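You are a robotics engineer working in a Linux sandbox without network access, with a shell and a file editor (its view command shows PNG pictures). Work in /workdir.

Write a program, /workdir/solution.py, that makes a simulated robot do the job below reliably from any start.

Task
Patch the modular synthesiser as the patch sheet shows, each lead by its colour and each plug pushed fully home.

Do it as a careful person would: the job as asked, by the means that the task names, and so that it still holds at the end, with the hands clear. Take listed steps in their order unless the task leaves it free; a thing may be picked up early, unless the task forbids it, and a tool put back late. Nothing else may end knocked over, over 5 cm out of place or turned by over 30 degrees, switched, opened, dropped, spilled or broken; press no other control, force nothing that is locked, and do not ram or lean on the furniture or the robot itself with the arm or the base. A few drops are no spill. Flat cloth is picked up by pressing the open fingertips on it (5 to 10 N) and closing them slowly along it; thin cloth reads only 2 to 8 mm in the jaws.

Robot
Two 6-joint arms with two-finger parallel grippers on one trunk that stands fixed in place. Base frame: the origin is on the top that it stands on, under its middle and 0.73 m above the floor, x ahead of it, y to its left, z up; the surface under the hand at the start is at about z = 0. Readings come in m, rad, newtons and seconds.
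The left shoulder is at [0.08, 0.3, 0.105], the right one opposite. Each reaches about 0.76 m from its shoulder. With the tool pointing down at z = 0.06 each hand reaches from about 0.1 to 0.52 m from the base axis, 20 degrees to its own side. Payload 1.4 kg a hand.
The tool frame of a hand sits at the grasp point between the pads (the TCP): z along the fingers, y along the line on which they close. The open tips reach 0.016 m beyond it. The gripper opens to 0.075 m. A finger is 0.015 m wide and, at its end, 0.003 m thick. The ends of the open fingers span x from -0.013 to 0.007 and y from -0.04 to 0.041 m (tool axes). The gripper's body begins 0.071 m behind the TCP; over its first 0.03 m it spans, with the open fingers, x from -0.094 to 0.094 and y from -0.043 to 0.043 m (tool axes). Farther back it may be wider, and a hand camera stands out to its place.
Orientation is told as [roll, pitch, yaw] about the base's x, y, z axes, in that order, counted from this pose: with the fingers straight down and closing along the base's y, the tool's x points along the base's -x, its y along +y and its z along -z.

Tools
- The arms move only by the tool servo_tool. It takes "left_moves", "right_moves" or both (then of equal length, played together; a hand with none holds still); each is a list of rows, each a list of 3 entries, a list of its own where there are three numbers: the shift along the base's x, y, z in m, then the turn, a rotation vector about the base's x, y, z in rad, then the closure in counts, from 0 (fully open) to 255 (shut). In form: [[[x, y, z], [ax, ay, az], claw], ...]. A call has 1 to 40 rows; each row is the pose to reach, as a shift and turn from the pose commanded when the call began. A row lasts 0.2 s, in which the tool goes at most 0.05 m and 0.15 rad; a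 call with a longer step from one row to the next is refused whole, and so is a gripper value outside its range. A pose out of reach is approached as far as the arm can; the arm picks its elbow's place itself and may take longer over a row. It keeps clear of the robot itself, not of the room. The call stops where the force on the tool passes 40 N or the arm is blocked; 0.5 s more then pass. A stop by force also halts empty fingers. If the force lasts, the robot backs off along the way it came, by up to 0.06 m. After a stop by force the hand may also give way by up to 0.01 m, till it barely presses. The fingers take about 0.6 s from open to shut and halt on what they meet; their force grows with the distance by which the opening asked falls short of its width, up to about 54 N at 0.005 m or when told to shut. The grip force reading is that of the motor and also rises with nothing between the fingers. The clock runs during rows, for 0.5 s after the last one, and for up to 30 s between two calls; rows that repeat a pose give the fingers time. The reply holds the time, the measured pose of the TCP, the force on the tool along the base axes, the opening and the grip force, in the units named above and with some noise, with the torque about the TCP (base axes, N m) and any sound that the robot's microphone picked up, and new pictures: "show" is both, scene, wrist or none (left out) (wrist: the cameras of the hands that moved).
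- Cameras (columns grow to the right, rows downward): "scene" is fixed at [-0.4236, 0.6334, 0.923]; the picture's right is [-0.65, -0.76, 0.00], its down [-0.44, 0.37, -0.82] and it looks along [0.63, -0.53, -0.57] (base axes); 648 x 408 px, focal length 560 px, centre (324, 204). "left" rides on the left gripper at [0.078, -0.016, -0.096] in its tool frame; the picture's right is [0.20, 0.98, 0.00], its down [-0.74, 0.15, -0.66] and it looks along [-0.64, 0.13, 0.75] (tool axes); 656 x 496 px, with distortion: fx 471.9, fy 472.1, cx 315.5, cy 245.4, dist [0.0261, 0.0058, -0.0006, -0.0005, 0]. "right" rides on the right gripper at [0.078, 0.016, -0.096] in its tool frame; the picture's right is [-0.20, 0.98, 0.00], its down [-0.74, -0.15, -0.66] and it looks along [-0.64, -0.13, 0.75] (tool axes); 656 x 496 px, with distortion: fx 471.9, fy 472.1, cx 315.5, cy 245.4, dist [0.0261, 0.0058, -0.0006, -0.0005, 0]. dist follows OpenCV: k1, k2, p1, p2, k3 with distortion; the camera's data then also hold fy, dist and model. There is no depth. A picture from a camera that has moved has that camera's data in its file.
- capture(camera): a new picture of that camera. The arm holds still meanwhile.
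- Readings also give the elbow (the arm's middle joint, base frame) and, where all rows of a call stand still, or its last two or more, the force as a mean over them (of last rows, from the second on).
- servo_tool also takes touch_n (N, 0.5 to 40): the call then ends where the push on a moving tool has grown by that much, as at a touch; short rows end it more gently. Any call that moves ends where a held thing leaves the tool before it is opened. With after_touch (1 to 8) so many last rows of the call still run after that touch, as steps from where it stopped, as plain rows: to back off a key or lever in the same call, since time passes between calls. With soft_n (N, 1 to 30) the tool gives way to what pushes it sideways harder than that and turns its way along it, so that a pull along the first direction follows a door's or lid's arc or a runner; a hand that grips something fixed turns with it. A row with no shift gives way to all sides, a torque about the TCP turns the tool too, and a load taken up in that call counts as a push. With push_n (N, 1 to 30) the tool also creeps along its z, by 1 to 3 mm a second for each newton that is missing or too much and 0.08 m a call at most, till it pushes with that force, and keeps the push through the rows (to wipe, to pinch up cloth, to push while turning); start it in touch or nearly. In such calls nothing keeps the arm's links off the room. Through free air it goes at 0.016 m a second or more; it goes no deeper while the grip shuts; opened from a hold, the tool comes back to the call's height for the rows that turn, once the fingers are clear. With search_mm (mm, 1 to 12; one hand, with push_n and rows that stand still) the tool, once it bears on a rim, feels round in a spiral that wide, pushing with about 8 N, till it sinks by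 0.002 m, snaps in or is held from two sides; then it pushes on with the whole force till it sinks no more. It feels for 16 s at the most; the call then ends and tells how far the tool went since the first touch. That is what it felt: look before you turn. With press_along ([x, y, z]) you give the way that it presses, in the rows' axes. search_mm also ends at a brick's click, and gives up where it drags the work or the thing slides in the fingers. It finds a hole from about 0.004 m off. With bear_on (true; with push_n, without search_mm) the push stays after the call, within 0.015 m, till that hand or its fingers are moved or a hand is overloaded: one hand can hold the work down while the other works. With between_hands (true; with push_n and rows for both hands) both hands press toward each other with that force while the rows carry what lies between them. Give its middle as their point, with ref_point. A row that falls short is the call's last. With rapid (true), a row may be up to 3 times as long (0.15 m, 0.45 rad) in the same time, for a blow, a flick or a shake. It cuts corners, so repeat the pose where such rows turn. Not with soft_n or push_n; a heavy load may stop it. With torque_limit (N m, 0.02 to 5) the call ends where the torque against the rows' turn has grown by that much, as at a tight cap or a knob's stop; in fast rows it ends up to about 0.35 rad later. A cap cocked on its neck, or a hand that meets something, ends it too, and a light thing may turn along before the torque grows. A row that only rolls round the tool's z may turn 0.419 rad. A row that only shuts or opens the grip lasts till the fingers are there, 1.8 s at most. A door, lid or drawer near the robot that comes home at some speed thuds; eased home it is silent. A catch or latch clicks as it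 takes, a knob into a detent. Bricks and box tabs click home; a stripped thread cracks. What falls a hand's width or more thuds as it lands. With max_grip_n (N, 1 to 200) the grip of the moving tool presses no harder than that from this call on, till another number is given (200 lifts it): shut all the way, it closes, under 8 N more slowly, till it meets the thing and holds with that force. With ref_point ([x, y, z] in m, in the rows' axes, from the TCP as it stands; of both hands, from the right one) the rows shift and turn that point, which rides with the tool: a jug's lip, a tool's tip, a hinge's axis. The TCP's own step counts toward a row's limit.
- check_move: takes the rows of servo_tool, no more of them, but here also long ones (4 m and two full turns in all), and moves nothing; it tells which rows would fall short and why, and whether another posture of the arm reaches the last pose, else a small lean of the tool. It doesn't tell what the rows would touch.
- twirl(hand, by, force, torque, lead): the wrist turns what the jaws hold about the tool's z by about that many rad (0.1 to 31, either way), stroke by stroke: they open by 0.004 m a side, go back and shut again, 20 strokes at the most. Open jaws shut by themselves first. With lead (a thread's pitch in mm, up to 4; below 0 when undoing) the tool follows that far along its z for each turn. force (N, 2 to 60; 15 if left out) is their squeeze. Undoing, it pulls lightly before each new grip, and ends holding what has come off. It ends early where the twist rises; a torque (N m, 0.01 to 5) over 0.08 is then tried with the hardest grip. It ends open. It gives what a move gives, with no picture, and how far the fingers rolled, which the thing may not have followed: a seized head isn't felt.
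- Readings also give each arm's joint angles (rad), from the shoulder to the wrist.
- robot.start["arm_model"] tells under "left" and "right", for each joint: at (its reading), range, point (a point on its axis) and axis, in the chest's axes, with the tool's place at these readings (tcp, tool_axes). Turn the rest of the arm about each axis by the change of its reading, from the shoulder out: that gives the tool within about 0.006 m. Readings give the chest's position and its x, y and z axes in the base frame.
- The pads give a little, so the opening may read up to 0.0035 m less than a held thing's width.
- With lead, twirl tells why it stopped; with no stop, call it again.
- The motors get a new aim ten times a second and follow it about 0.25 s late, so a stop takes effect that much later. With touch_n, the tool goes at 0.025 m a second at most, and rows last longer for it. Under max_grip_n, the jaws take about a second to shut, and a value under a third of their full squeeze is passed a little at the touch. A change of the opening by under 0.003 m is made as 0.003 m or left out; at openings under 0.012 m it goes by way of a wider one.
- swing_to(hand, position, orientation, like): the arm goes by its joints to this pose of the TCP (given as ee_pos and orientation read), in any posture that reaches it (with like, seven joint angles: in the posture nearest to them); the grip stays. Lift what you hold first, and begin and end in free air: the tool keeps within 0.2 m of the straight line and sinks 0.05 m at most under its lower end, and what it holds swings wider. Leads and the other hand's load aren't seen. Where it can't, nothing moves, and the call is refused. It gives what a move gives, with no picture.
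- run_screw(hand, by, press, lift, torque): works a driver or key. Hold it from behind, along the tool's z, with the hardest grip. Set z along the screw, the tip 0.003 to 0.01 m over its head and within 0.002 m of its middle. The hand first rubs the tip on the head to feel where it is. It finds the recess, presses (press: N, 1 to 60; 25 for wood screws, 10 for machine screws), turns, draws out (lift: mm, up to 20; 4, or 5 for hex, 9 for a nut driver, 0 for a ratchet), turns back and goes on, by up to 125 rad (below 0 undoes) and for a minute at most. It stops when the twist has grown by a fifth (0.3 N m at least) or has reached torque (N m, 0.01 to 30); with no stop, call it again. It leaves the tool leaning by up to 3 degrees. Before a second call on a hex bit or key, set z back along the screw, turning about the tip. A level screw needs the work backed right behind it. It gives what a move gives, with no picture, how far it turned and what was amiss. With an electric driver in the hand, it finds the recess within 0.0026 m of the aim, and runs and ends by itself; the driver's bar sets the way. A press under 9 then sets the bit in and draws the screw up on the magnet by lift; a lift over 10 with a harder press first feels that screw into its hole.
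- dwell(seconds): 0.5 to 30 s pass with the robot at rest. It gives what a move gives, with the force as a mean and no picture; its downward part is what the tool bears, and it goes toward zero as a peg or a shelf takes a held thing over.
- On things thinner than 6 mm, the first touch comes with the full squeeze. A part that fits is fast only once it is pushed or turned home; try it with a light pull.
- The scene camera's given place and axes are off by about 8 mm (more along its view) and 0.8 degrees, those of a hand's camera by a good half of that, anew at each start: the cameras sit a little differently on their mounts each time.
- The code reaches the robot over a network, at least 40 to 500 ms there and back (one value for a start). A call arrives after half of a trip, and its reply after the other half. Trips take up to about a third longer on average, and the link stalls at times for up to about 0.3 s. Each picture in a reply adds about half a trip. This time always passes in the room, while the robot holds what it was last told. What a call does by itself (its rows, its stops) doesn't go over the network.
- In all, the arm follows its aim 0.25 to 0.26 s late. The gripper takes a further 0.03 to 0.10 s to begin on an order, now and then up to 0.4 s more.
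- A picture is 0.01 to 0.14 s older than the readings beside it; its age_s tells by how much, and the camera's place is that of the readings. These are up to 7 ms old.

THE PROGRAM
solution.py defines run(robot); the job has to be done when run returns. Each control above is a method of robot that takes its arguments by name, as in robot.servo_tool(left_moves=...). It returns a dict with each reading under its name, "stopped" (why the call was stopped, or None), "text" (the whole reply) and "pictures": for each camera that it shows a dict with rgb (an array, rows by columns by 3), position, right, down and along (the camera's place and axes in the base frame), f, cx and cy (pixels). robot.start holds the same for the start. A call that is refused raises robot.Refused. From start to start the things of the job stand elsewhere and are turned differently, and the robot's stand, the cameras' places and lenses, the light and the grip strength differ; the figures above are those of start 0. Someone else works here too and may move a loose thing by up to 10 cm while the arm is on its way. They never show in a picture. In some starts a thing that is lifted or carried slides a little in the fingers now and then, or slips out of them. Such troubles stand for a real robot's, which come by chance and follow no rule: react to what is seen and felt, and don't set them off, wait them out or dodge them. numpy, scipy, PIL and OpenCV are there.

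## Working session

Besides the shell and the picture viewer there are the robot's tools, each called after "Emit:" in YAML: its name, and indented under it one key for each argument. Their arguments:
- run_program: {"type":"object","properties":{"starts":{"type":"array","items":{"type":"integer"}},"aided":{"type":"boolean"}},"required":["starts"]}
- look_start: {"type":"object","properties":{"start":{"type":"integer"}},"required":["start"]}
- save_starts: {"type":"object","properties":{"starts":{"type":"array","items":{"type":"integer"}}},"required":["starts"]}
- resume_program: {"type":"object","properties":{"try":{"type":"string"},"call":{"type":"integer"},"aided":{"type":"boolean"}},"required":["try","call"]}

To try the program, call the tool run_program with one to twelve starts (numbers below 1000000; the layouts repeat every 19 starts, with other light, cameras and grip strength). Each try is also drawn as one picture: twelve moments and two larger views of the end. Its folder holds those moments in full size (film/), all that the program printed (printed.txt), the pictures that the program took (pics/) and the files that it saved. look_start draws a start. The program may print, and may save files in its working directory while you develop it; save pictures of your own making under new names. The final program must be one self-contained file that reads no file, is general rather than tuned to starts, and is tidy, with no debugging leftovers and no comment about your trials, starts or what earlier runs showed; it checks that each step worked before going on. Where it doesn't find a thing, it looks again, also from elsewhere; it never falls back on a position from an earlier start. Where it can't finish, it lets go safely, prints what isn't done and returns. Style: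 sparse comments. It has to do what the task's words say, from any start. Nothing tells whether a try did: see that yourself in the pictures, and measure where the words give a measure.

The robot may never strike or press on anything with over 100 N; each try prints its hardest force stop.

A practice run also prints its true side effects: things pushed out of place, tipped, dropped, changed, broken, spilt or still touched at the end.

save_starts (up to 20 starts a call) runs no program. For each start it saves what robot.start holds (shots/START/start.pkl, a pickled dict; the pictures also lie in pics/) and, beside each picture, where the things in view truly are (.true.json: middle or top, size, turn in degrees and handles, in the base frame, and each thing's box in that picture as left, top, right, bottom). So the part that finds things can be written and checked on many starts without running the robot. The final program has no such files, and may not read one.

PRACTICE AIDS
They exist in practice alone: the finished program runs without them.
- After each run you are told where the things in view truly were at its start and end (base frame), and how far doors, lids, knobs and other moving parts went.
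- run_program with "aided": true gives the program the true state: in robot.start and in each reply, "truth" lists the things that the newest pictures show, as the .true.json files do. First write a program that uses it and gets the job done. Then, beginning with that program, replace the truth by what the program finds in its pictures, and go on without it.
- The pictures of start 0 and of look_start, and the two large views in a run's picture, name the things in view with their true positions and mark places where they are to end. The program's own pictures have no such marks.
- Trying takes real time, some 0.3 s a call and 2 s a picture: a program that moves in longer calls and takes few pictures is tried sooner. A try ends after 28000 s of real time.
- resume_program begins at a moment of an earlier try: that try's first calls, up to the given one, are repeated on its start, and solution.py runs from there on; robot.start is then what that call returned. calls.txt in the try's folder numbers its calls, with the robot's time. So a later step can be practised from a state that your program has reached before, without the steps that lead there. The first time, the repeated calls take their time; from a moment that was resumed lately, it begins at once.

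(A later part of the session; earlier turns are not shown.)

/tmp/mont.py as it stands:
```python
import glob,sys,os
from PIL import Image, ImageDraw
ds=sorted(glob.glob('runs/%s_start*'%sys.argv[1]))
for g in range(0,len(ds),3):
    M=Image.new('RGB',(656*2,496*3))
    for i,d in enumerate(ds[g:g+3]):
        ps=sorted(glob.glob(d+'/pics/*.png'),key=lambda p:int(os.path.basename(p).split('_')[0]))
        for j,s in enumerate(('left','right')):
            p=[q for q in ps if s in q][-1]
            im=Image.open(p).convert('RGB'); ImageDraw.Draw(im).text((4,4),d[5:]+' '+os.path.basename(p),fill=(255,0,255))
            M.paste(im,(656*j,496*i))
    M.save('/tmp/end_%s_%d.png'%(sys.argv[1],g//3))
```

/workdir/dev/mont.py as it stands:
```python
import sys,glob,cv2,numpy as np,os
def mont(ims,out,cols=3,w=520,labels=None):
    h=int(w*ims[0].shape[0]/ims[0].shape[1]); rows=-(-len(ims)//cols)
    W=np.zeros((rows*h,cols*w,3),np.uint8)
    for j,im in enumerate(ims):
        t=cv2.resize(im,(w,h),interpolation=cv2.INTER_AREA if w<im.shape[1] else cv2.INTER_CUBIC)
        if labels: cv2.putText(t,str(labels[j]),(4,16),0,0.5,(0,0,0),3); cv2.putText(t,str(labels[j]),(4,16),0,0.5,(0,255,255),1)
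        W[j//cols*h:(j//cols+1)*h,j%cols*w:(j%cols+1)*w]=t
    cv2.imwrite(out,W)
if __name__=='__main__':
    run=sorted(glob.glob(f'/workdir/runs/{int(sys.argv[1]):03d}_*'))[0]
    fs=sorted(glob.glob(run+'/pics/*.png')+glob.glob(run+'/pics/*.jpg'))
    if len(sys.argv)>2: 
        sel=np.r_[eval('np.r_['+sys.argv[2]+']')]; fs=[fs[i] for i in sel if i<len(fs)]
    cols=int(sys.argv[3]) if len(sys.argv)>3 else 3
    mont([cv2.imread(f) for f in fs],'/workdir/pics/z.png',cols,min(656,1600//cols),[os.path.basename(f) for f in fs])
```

View /tmp/end_060_0.png

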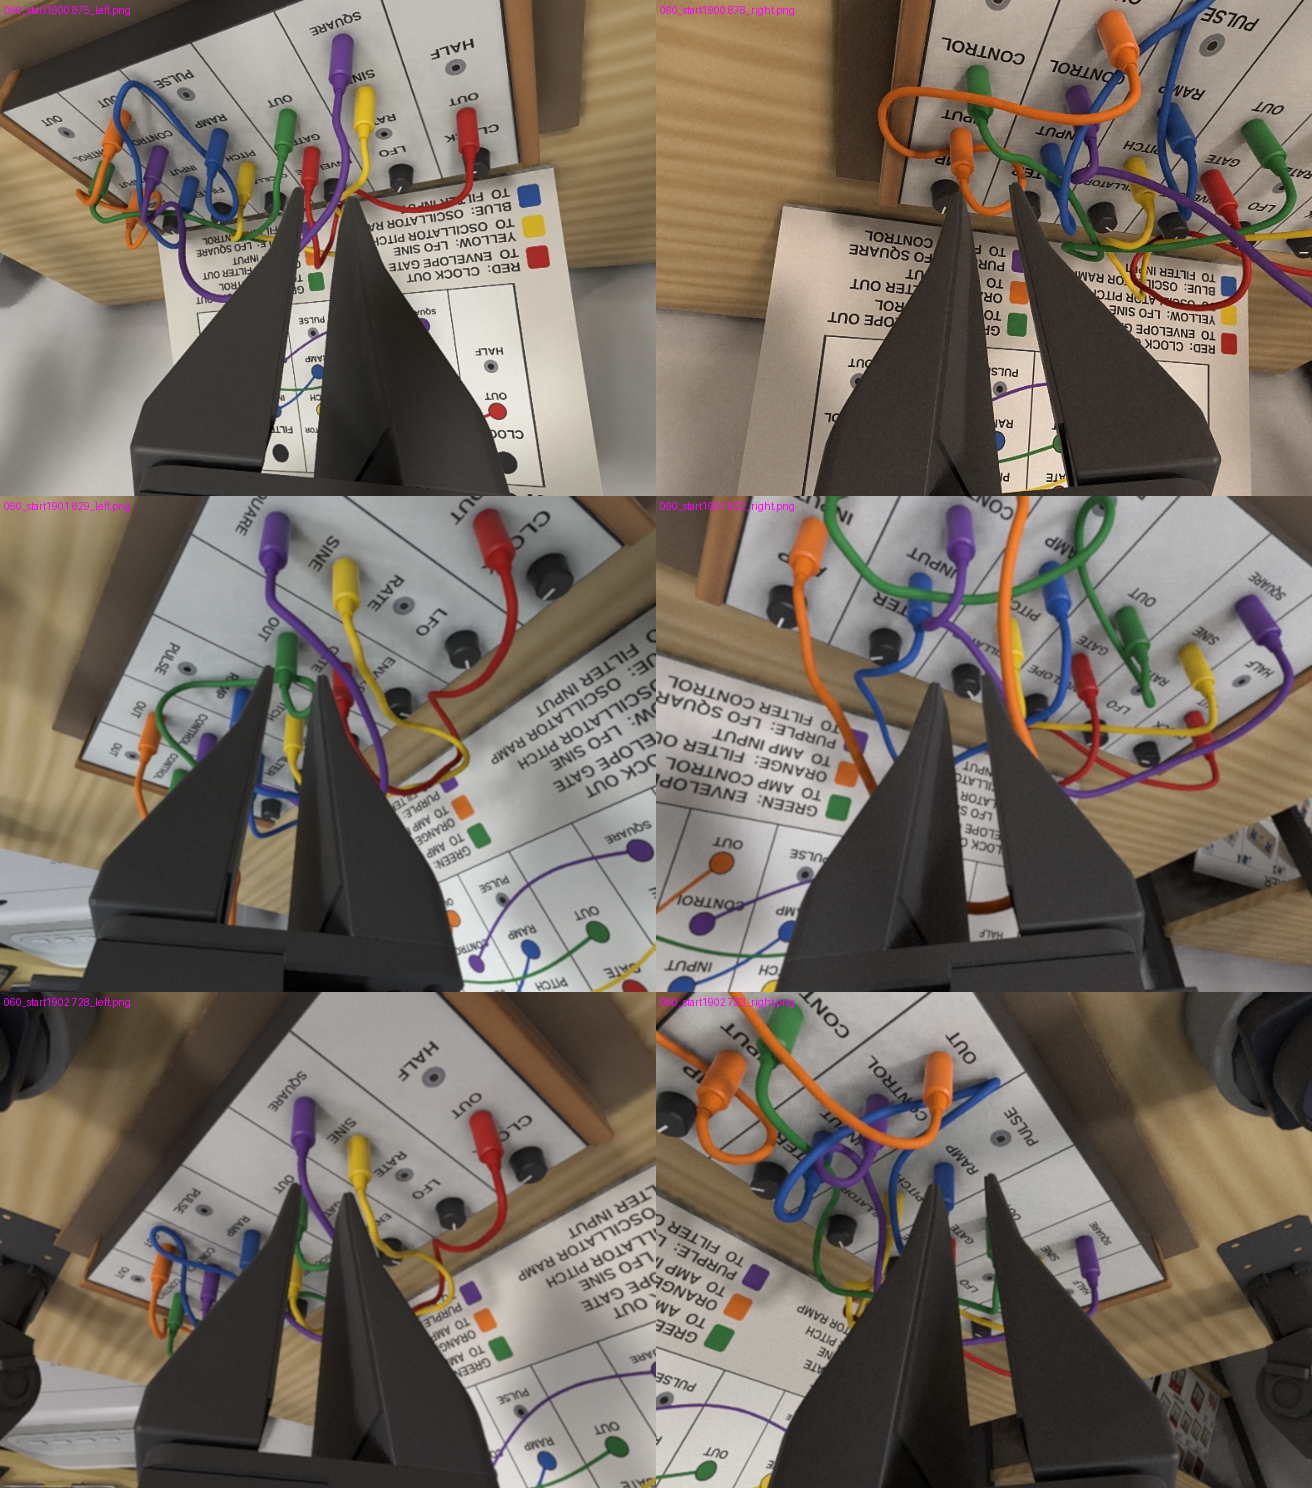

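View /tmp/end_060_1.png

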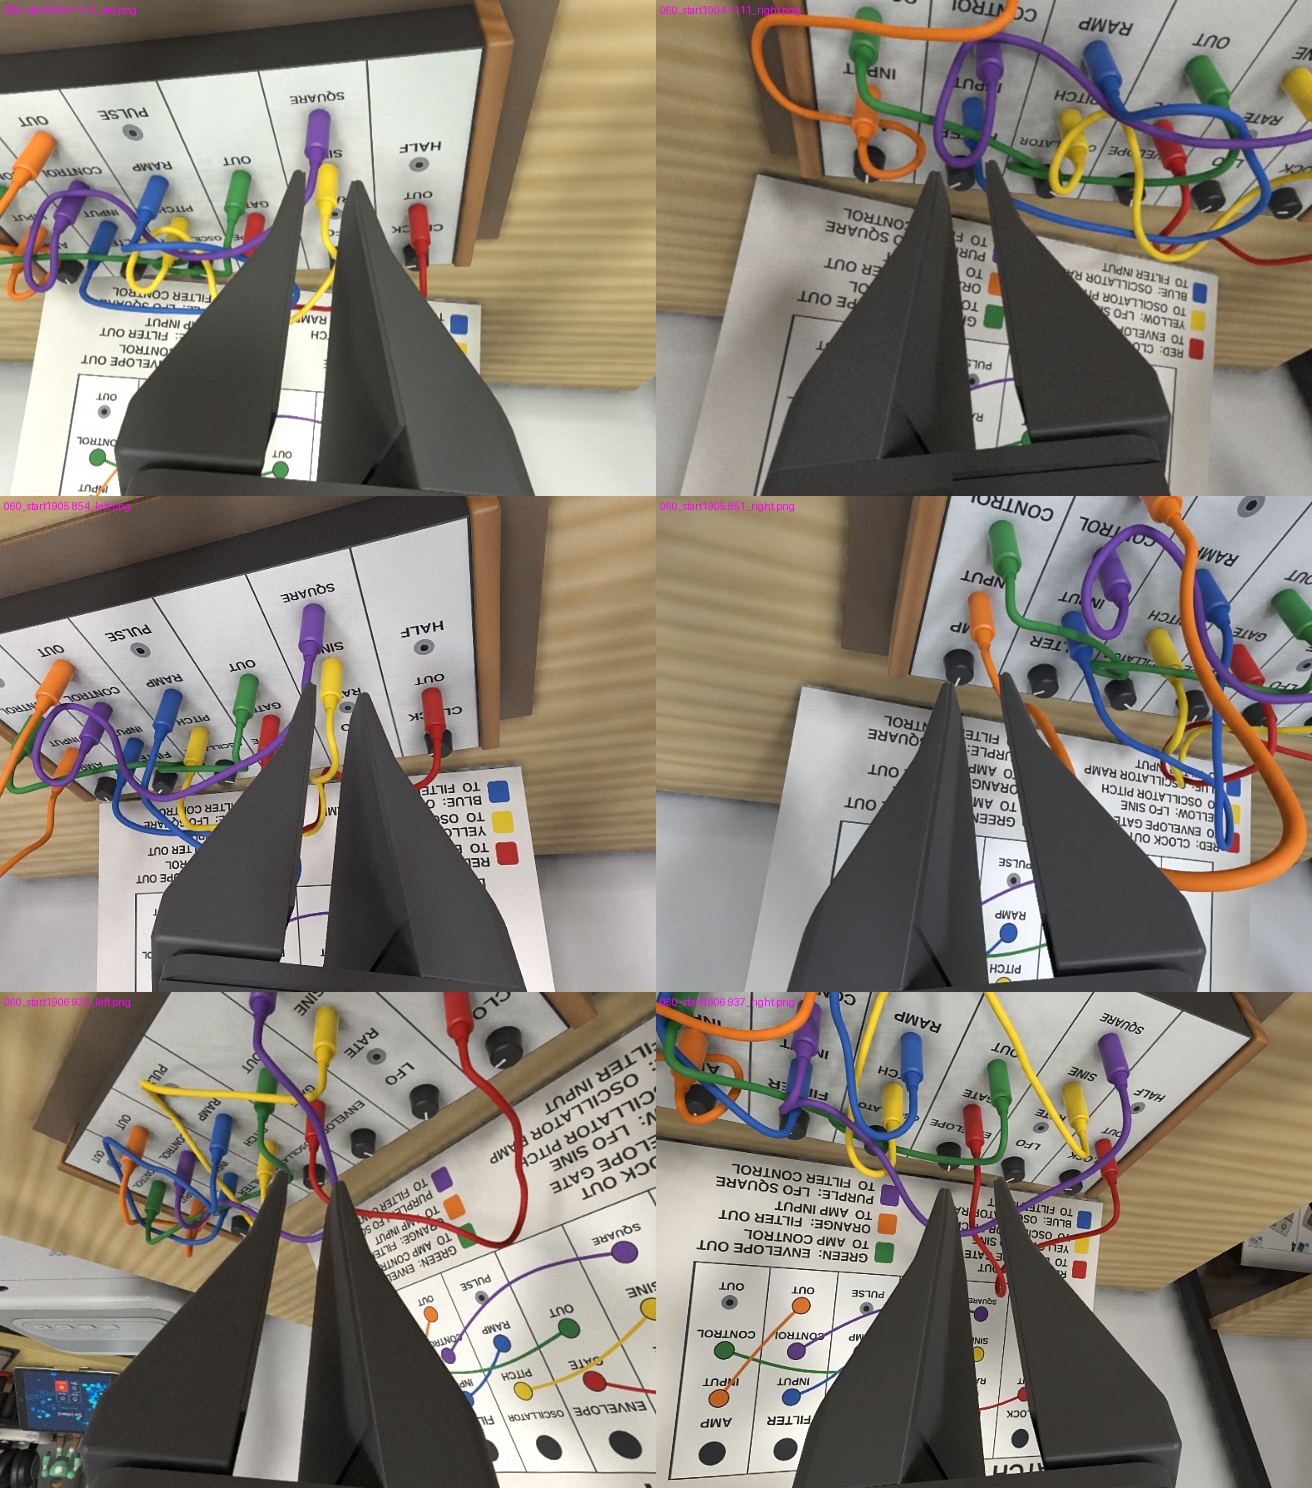

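View /tmp/end_060_2.png

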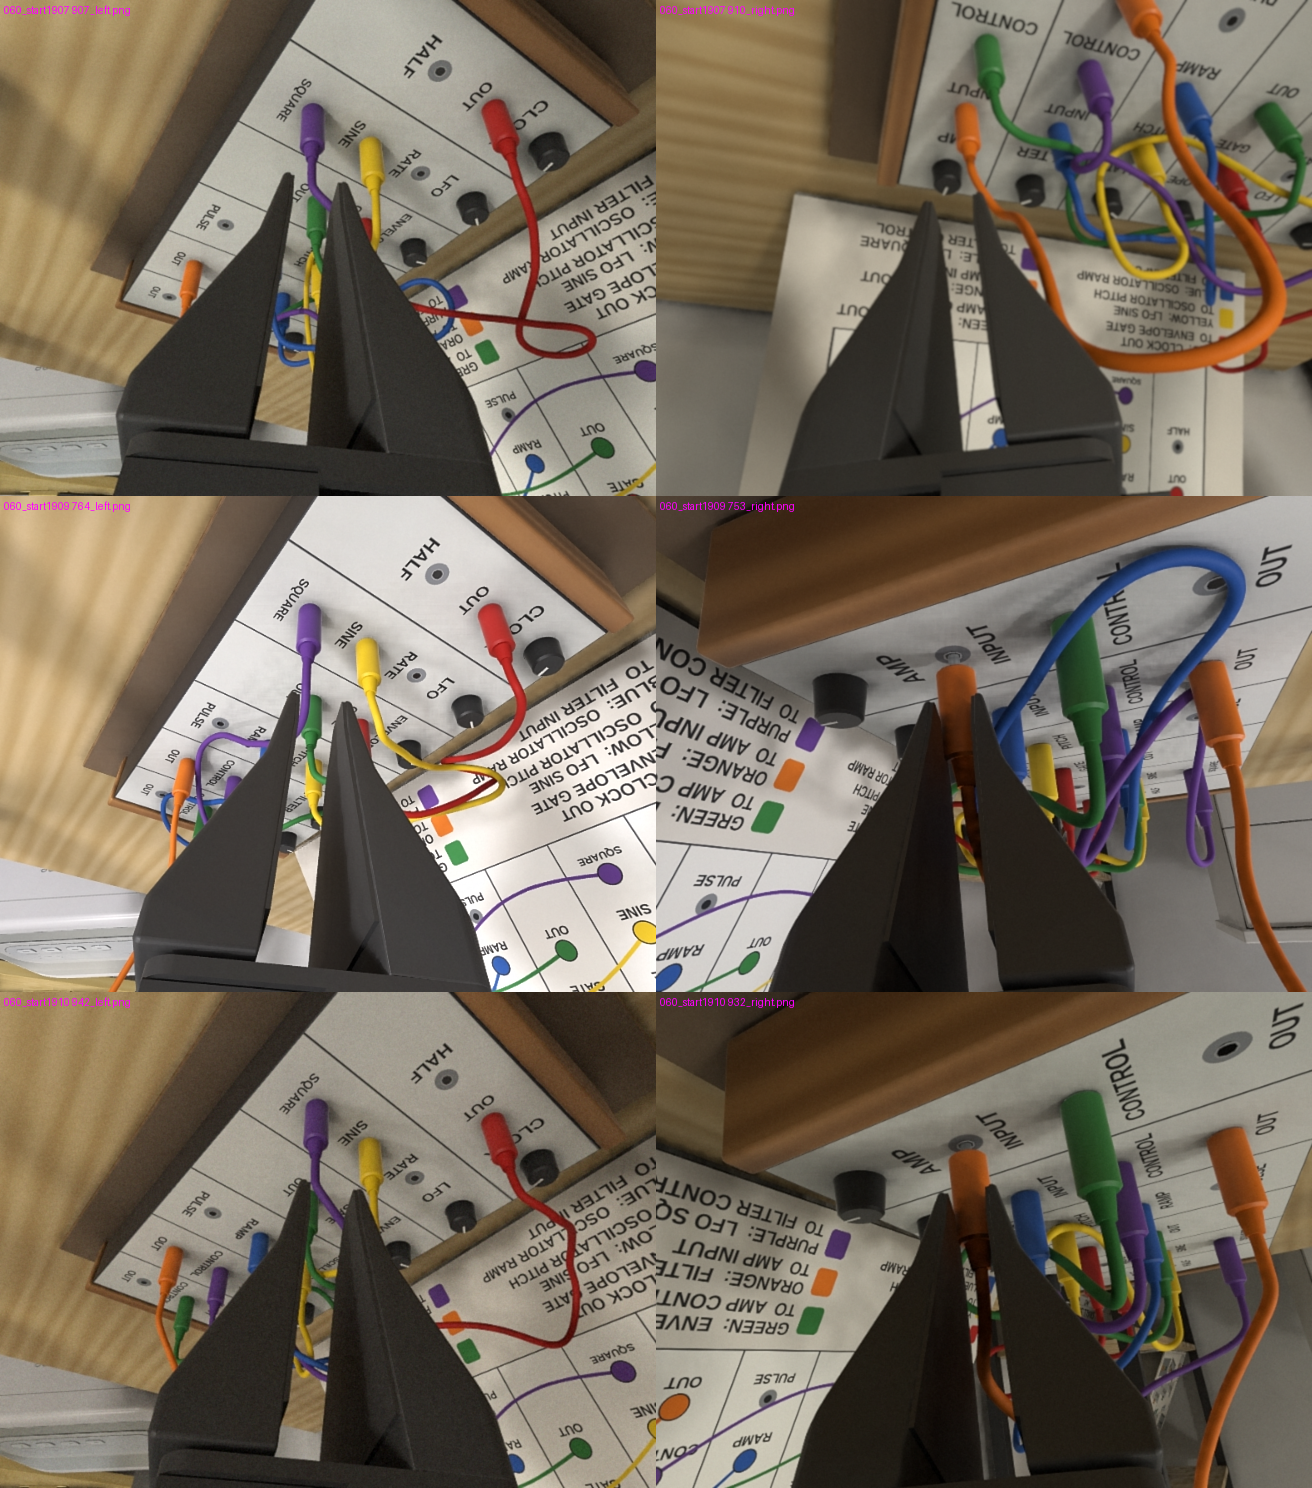

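View /tmp/end_060_3.png

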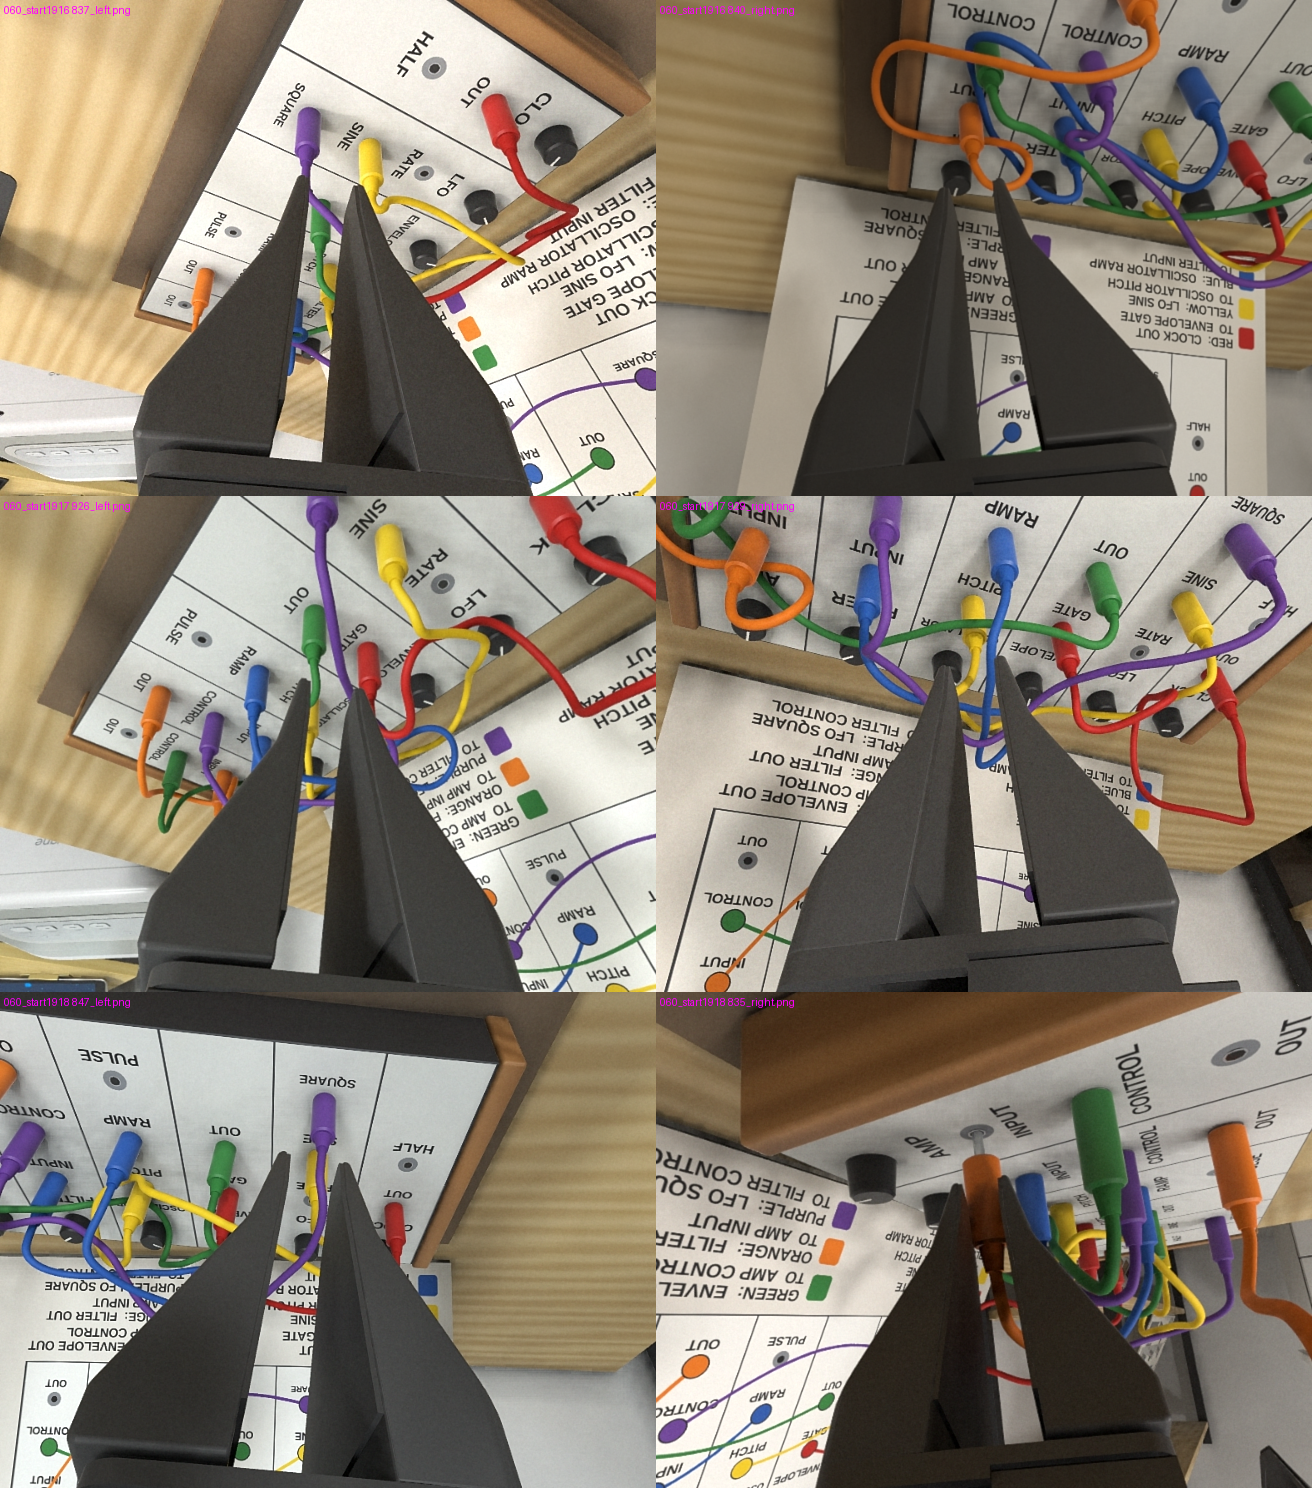

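Emit:
run_program:
  starts: [1903,1908,1911,1912,1913,1914,1915]

```text
start 1903: the program ran to its end; ended at 1187 s after 721 calls; force stops 0; side effects: none; picture: runs/061_start1903/film.png
truly, at the start (base frame, m): red patch lead middle [0.449, 0.485, 0.003]; red patch plug middle [0.461, 0.383, 0.006], turned -162.0 degrees; red patch plug middle [0.501, 0.396, 0.006], turned -162.0 degrees; yellow patch lead middle [0.548, -0.285, 0.003]; blue patch lead middle [0.517, -0.33, 0.005]; blue patch plug middle [0.468, -0.238, 0.006], turned -161.0 degrees; blue patch plug middle [0.513, -0.229, 0.006], turned -167.0 degrees; green patch lead middle [0.38, 0.448, 0.003]; green patch plug middle [0.37, 0.346, 0.006], turned -173.0 degrees; green patch plug middle [0.412, 0.351, 0.006], turned -173.0 degrees; orange patch lead middle [0.377, -0.319, 0.003]; orange patch plug middle [0.37, -0.217, 0.006], turned 172.0 degrees; orange patch plug middle [0.412, -0.223, 0.006], turned 172.0 degrees; purple patch lead middle [0.561, 0.444, 0.003]; purple patch plug middle [0.538, 0.345, 0.006], turned 179.0 degrees; purple patch plug middle [0.58, 0.344, 0.006], turned 179.0 degrees
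truly, at the end (base frame, m): red patch lead middle [0.343, 0.112, 0.093]; red patch plug middle [0.303, 0.09, 0.064], turned 59.0 degrees; red patch plug middle [0.312, 0.193, 0.063], turned 127.0 degrees; yellow patch lead middle [0.296, 0.056, 0.106]; yellow patch plug middle [0.298, 0.038, 0.063], turned 86.0 degrees; yellow patch plug middle [0.271, 0.145, 0.063], turned 149.0 degrees; blue patch lead middle [0.255, -0.025, 0.087]; blue patch plug middle [0.293, -0.014, 0.063], turned -120.0 degrees; blue patch plug middle [0.261, 0.042, 0.063], turned -147.0 degrees; green patch lead middle [0.294, 0.027, 0.087]; green patch plug middle [0.251, -0.062, 0.063], turned 75.0 degrees; green patch plug middle [0.266, 0.093, 0.063], turned 117.0 degrees; orange patch lead middle [0.272, -0.011, 0.152]; orange patch plug middle [0.288, -0.065, 0.063], turned 13.0 degrees; orange patch plug middle [0.219, -0.007, 0.063], turned -108.0 degrees; purple patch lead middle [0.281, 0.065, 0.116]
truly, parts that move: cooler swing button slides from 0 (shut) to 1 (open) mm: -0 at the start, -0 to -0 on the way, -0 at the end

start 1908: the program ran to its end; ended at 1614 s after 947 calls; force stops 0; side effects: none; picture: runs/061_start1908/film.png
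truly, at the start (base frame, m): red patch lead middle [0.584, 0.445, 0.005]; red patch plug middle [0.565, 0.344, 0.006], turned 179.0 degrees; red patch plug middle [0.608, 0.345, 0.006], turned -177.0 degrees; yellow patch lead middle [0.703, -0.379, 0.003]; yellow patch plug middle [0.665, -0.283, 0.006], turned -170.0 degrees; yellow patch plug middle [0.707, -0.276, 0.006], turned -170.0 degrees; blue patch lead middle [0.587, -0.363, 0.003]; blue patch plug middle [0.583, -0.261, 0.006], turned 171.0 degrees; blue patch plug middle [0.625, -0.267, 0.006], turned 171.0 degrees; green patch lead middle [0.548, 0.423, 0.003]; green patch plug middle [0.483, 0.343, 0.006], turned 153.0 degrees; green patch plug middle [0.521, 0.324, 0.006], turned 152.0 degrees; orange patch lead middle [0.473, -0.345, 0.003]; orange patch plug middle [0.489, -0.244, 0.006], turned 159.0 degrees; orange patch plug middle [0.528, -0.258, 0.006], turned 159.0 degrees; purple patch lead middle [0.66, 0.441, 0.003]
truly, at the end (base frame, m): red patch lead middle [0.435, 0.095, 0.097]; red patch plug middle [0.382, 0.053, 0.063], turned 76.0 degrees; red patch plug middle [0.394, 0.156, 0.063], turned 122.0 degrees; yellow patch lead middle [0.411, 0.065, 0.096]; yellow patch plug middle [0.351, 0.108, 0.063], turned -140.0 degrees; yellow patch plug middle [0.375, 0.001, 0.063], turned -92.0 degrees; blue patch lead middle [0.389, 0.012, 0.119]; blue patch plug middle [0.339, 0.005, 0.063], turned -95.0 degrees; green patch lead middle [0.371, -0.014, 0.092]; green patch plug middle [0.345, 0.057, 0.063], turned -62.0 degrees; green patch plug middle [0.326, -0.098, 0.063], turned 113.0 degrees; orange patch lead middle [0.341, -0.095, 0.082]; orange patch plug middle [0.296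, -0.042, 0.063], turned -121.0 degrees; orange patch plug middle [0.363, -0.102, 0.063], turned -33.0 degrees; purple patch lead middle [0.364, 0.031, 0.115]; purple patch plug middle [0.314, 0.113, 0.063], turned 128.0 degrees
truly, parts that move: cooler speed button slides from 0 (shut) to 1 (open) mm: -0 at the start, -0 to -0 on the way, -0 at the end

start 1911: the program ran to its end; ended at 3802 s after 1842 calls; force stops 1, the hardest at 44 N; side effects: none; picture: runs/061_start1911/film.png
truly, at the start (base frame, m): red patch lead middle [0.419, 0.455, 0.004]; red patch plug middle [0.402, 0.353, 0.007], turned -177.0 degrees; red patch plug middle [0.439, 0.356, 0.006], turned 180.0 degrees; yellow patch lead middle [0.485, -0.376, 0.003]; yellow patch plug middle [0.503, -0.275, 0.006], turned 158.0 degrees; yellow patch plug middle [0.542, -0.291, 0.006], turned 158.0 degrees; blue patch lead middle [0.413, -0.375, 0.003]; blue patch plug middle [0.415, -0.272, 0.006], turned 167.0 degrees; blue patch plug middle [0.456, -0.282, 0.006], turned 167.0 degrees; green patch lead middle [0.368, 0.392, 0.005]; green patch plug middle [0.322, 0.299, 0.006], turned 166.0 degrees; green patch plug middle [0.363, 0.291, 0.006], turned 164.0 degrees; orange patch lead middle [0.332, -0.356, 0.003]; orange patch plug middle [0.32, -0.254, 0.006], turned 175.0 degrees; orange patch plug middle [0.362, -0.258, 0.006], turned 175.0 degrees; purple patch lead middle [0.486, 0.395, 0.003]
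truly, at the end (base frame, m): red patch lead middle [0.273, 0.056, 0.099]; red patch plug middle [0.258, 0.058, 0.064], turned 40.0 degrees; red patch plug middle [0.258, 0.162, 0.064], turned 100.0 degrees; yellow patch lead middle [0.216, 0.027, 0.079]; yellow patch plug middle [0.221, 0.11, 0.063], turned -147.0 degrees; yellow patch plug middle [0.258, 0.006, 0.063], turned -78.0 degrees; blue patch lead middle [0.277, 0.02, 0.094]; blue patch plug middle [0.221, 0.006, 0.063], turned -86.0 degrees; blue patch plug middle [0.258, -0.046, 0.063], turned -122.0 degrees; green patch lead middle [0.24, -0.015, 0.096]; green patch plug middle [0.221, -0.098, 0.063], turned 155.0 degrees; green patch plug middle [0.221, 0.058, 0.063], turned 162.0 degrees; orange patch lead middle [0.258, -0.047, 0.088]; orange patch plug middle [0.184, -0.046, 0.063], turned -61.0 degrees; orange patch plug middle [0.258, -0.098, 0.063], turned 162.0 degrees; purple patch lead middle [0.246, 0.026, 0.108]

start 1912: the program ran to its end; ended at 1444 s after 952 calls; force stops 1, the hardest at 40 N; side effects: none; picture: runs/061_start1912/film.png
truly, at the start (base frame, m): red patch lead middle [0.56, 0.393, 0.003]; red patch plug middle [0.524, 0.297, 0.006], turned 172.0 degrees; red patch plug middle [0.566, 0.291, 0.006], turned 172.0 degrees; yellow patch lead middle [0.62, -0.351, 0.003]; yellow patch plug middle [0.594, -0.252, 0.006], turned -177.0 degrees; yellow patch plug middle [0.636, -0.25, 0.006], turned -177.0 degrees; blue patch lead middle [0.544, -0.332, 0.003]; blue patch plug middle [0.516, -0.233, 0.006], turned -176.0 degrees; blue patch plug middle [0.558, -0.23, 0.006], turned -176.0 degrees; green patch lead middle [0.442, 0.404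, 0.003]; green patch plug middle [0.419, 0.304, 0.006], turned 179.0 degrees; green patch plug middle [0.461, 0.304, 0.006], turned 179.0 degrees; orange patch lead middle [0.475, -0.361, 0.003]; orange patch plug middle [0.441, -0.265, 0.006], turned -172.0 degrees; orange patch plug middle [0.482, -0.259, 0.006], turned -172.0 degrees; purple patch lead middle [0.627, 0.445, 0.003]
truly, at the end (base frame, m): red patch lead middle [0.372, 0.061, 0.092]; red patch plug middle [0.332, 0.032, 0.063], turned 77.0 degrees; red patch plug middle [0.336, 0.136, 0.063], turned 123.0 degrees; yellow patch lead middle [0.363, 0.031, 0.089]; yellow patch plug middle [0.297, 0.085, 0.063], turned -105.0 degrees; yellow patch plug middle [0.33, -0.02, 0.063], turned -55.0 degrees; blue patch lead middle [0.36, -0.035, 0.101]; blue patch plug middle [0.329, -0.072, 0.063], turned -102.0 degrees; blue patch plug middle [0.293, -0.019, 0.063], turned -142.0 degrees; green patch lead middle [0.335, -0.037, 0.094]; green patch plug middle [0.29, -0.122, 0.063], turned 57.0 degrees; green patch plug middle [0.295, 0.033, 0.063], turned 117.0 degrees; orange patch lead middle [0.305, -0.122, 0.081]; orange patch plug middle [0.255, -0.069, 0.063], turned -90.0 degrees; orange patch plug middle [0.327, -0.124, 0.063], turned -54.0 degrees; purple patch lead middle [0.266, -0.033, 0.097]
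truly, parts that move: seventh cooler louvre turns from 0 (shut) to 35 (open) degrees: 0 at the start, 0 to 0 on the way, 0 at the end; cooler swing button slides from 0 (shut) to 1 (open) mm: -0 at the start, -0 to -0 on the way, -0 at the end

start 1913: the program ran to its end; ended at 1773 s after 1089 calls; force stops 0; side effects: none; picture: runs/061_start1913/film.png
truly, at the start (base frame, m): red patch lead middle [0.481, 0.282, 0.003]; red patch plug middle [0.467, 0.181, 0.006], turned -176.0 degrees; red patch plug middle [0.509, 0.184, 0.006], turned -176.0 degrees; yellow patch lead middle [0.581, -0.475, 0.003]; blue patch lead middle [0.495, -0.448, 0.003]; blue patch plug middle [0.464, -0.35, 0.006], turned -174.0 degrees; blue patch plug middle [0.506, -0.346, 0.006], turned -174.0 degrees; green patch lead middle [0.403, 0.314, 0.003]; green patch plug middle [0.381, 0.214, 0.006], turned 179.0 degrees; green patch plug middle [0.423, 0.214, 0.006], turned 179.0 degrees; orange patch lead middle [0.383, -0.444, 0.003]; orange patch plug middle [0.371, -0.342, 0.006], turned 175.0 degrees; orange patch plug middle [0.413, -0.346, 0.006], turned 175.0 degrees; purple patch lead middle [0.595, 0.336, 0.003]; purple patch plug middle [0.539, 0.251, 0.006], turned 159.0 degrees; purple patch plug middle [0.578, 0.236, 0.006], turned 159.0 degrees
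truly, at the end (base frame, m): red patch lead middle [0.312, -0.037, 0.102]; red patch plug middle [0.268, -0.07, 0.063], turned 78.0 degrees; red patch plug middle [0.27, 0.033, 0.063], turned 126.0 degrees; yellow patch lead middle [0.255, -0.102, 0.1]; yellow patch plug middle [0.267, -0.122, 0.063], turned 51.0 degrees; yellow patch plug middle [0.232, -0.018, 0.063], turned 133.0 degrees; blue patch lead middle [0.288, -0.116, 0.122]; blue patch plug middle [0.23, -0.122, 0.063], turned -93.0 degrees; blue patch plug middle [0.266, -0.174, 0.063], turned -99.0 degrees; green patch lead middle [0.262, -0.14, 0.086]; green patch plug middle [0.228, -0.225, 0.063], turned 130.0 degrees; green patch plug middle [0.231, -0.07, 0.063], turned 106.0 degrees; orange patch lead middle [0.238, -0.185, 0.157]; orange patch plug middle [0.264, -0.226, 0.063], turned -8.0 degrees; orange patch plug middle [0.192, -0.173, 0.063], turned -107.0 degrees; purple patch lead middle [0.219, -0.122, 0.09]
truly, parts that move: cooler swing button slides from 0 (shut) to 1 (open) mm: -0 at the start, -0 to -0 on the way, -0 at the end; cooler cool button slides from 0 (shut) to 1 (open) mm: -0 at the start, -0 to -0 on the way, -0 at the end; seventh cooler louvre turns from 0 (shut) to 35 (open) degrees: 0 at the start, 0 to 0 on the way, 0 at the end

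start 1914: the program ran to its end; ended at 1117 s after 694 calls; force stops 0; side effects: none; picture: runs/061_start1914/film.png
truly, at the start (base frame, m): red patch lead middle [0.485, 0.275, 0.003]; red patch plug middle [0.47, 0.173, 0.006], turned -176.0 degrees; red patch plug middle [0.512, 0.176, 0.006], turned -176.0 degrees; yellow patch lead middle [0.599, -0.508, 0.003]; yellow patch plug middle [0.548, -0.42, 0.006], turned -161.0 degrees; yellow patch plug middle [0.588, -0.406, 0.006], turned -161.0 degrees; blue patch lead middle [0.528, -0.444, 0.003]; blue patch plug middle [0.479, -0.356, 0.006], turned -157.0 degrees; blue patch plug middle [0.518, -0.34, 0.006], turned -157.0 degrees; green patch lead middle [0.405, 0.284, 0.003]; green patch plug middle [0.374, 0.187, 0.006], turned 174.0 degrees; green patch plug middle [0.416, 0.182, 0.006], turned 174.0 degrees; orange patch lead middle [0.419, -0.438, 0.003]; orange patch plug middle [0.373, -0.347, 0.006], turned -166.0 degrees; orange patch plug middle [0.414, -0.336, 0.006], turned -166.0 degrees; purple patch lead middle [0.604, 0.276, 0.003]
truly, at the end (base frame, m): red patch lead middle [0.307, -0.011, 0.093]; red patch plug middle [0.272, -0.038, 0.063], turned 85.0 degrees; red patch plug middle [0.27, 0.066, 0.063], turned 110.0 degrees; yellow patch lead middle [0.3, -0.049, 0.083]; yellow patch plug middle [0.234, 0.013, 0.063], turned -51.0 degrees; yellow patch plug middle [0.273, -0.09, 0.063], turned -109.0 degrees; blue patch lead middle [0.298, -0.1, 0.09]; blue patch plug middle [0.274, -0.142, 0.063], turned -90.0 degrees; blue patch plug middle [0.236, -0.091, 0.063], turned -154.0 degrees; green patch lead middle [0.275, -0.101, 0.092]; green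 patch plug middle [0.235, -0.039, 0.063], turned 34.0 degrees; orange patch lead middle [0.251, -0.148, 0.154]; orange patch plug middle [0.2, -0.143, 0.063], turned -129.0 degrees; purple patch lead middle [0.253, -0.066, 0.11]; purple patch plug middle [0.197, 0.013, 0.063], turned 134.0 degrees; purple patch plug middle [0.237, -0.143, 0.063], turned 135.0 degrees
truly, parts that move: cooler swing button slides from 0 (shut) to 1 (open) mm: -0 at the start, -0 to -0 on the way, -0 at the end

start 1915: the program ran to its end; ended at 1433 s after 799 calls; force stops 0; side effects: none; picture: runs/061_start1915/film.png
truly, at the start (base frame, m): red patch lead middle [0.455, 0.444, 0.004]; red patch plug middle [0.452, 0.347, 0.006], turned -12.0 degrees; red patch plug middle [0.472, 0.348, 0.008], turned 19.0 degrees; yellow patch lead middle [0.532, -0.352, 0.003]; yellow patch plug middle [0.495, -0.256, 0.006], turned -170.0 degrees; yellow patch plug middle [0.536, -0.249, 0.006], turned -170.0 degrees; blue patch lead middle [0.422, -0.342, 0.003]; blue patch plug middle [0.407, -0.241, 0.006], turned 177.0 degrees; blue patch plug middle [0.448, -0.243, 0.006], turned 177.0 degrees; green patch lead middle [0.355, 0.423, 0.003]; green patch plug middle [0.328, 0.325, 0.006], turned 176.0 degrees; green patch plug middle [0.368, 0.321, 0.006], turned 179.0 degrees; orange patch lead middle [0.331, -0.382, 0.003]; orange patch plug middle [0.32, -0.28, 0.006], turned 173.0 degrees; orange patch plug middle [0.361, -0.285, 0.006], turned 175.0 degrees; purple patch lead middle [0.539, 0.398, 0.003]
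truly, at the end (base frame, m): red patch lead middle [0.301, 0.089, 0.069]; red patch plug middle [0.247, 0.042, 0.063], turned -126.0 degrees; red patch plug middle [0.258, 0.145, 0.063], turned -53.0 degrees; yellow patch lead middle [0.239, 0.012, 0.102]; yellow patch plug middle [0.242, -0.01, 0.063], turned 100.0 degrees; yellow patch plug middle [0.215, 0.097, 0.063], turned 145.0 degrees; blue patch lead middle [0.264, -0.003, 0.114]; blue patch plug middle [0.205, -0.006, 0.063], turned -82.0 degrees; blue patch plug middle [0.236, -0.061, 0.063], turned -128.0 degrees; green patch lead middle [0.231, -0.052, 0.092]; green patch plug middle [0.194, -0.109, 0.063], turned 95.0 degrees; green patch plug middle [0.21, 0.046, 0.063], turned -70.0 degrees; orange patch lead middle [0.2, -0.08, 0.16]; orange patch plug middle [0.231, -0.113, 0.063], turned 0.0 degrees; orange patch plug middle [0.162, -0.054, 0.063], turned -92.0 degrees; purple patch lead middle [0.222, 0.016, 0.123]
```

```bash
cd /workdir; cmp solution.py /tmp/final_060.py && echo same; for d in runs/061_*; do echo "$d: $(cat $d/printed.txt)"; done; python3 /tmp/mont.py 061
```

```text
same
runs/061_start1903: 
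runs/061_start1908: 
runs/061_start1911: 
runs/061_start1912: 
runs/061_start1913: 
runs/061_start1914: 
runs/061_start1915: 
```

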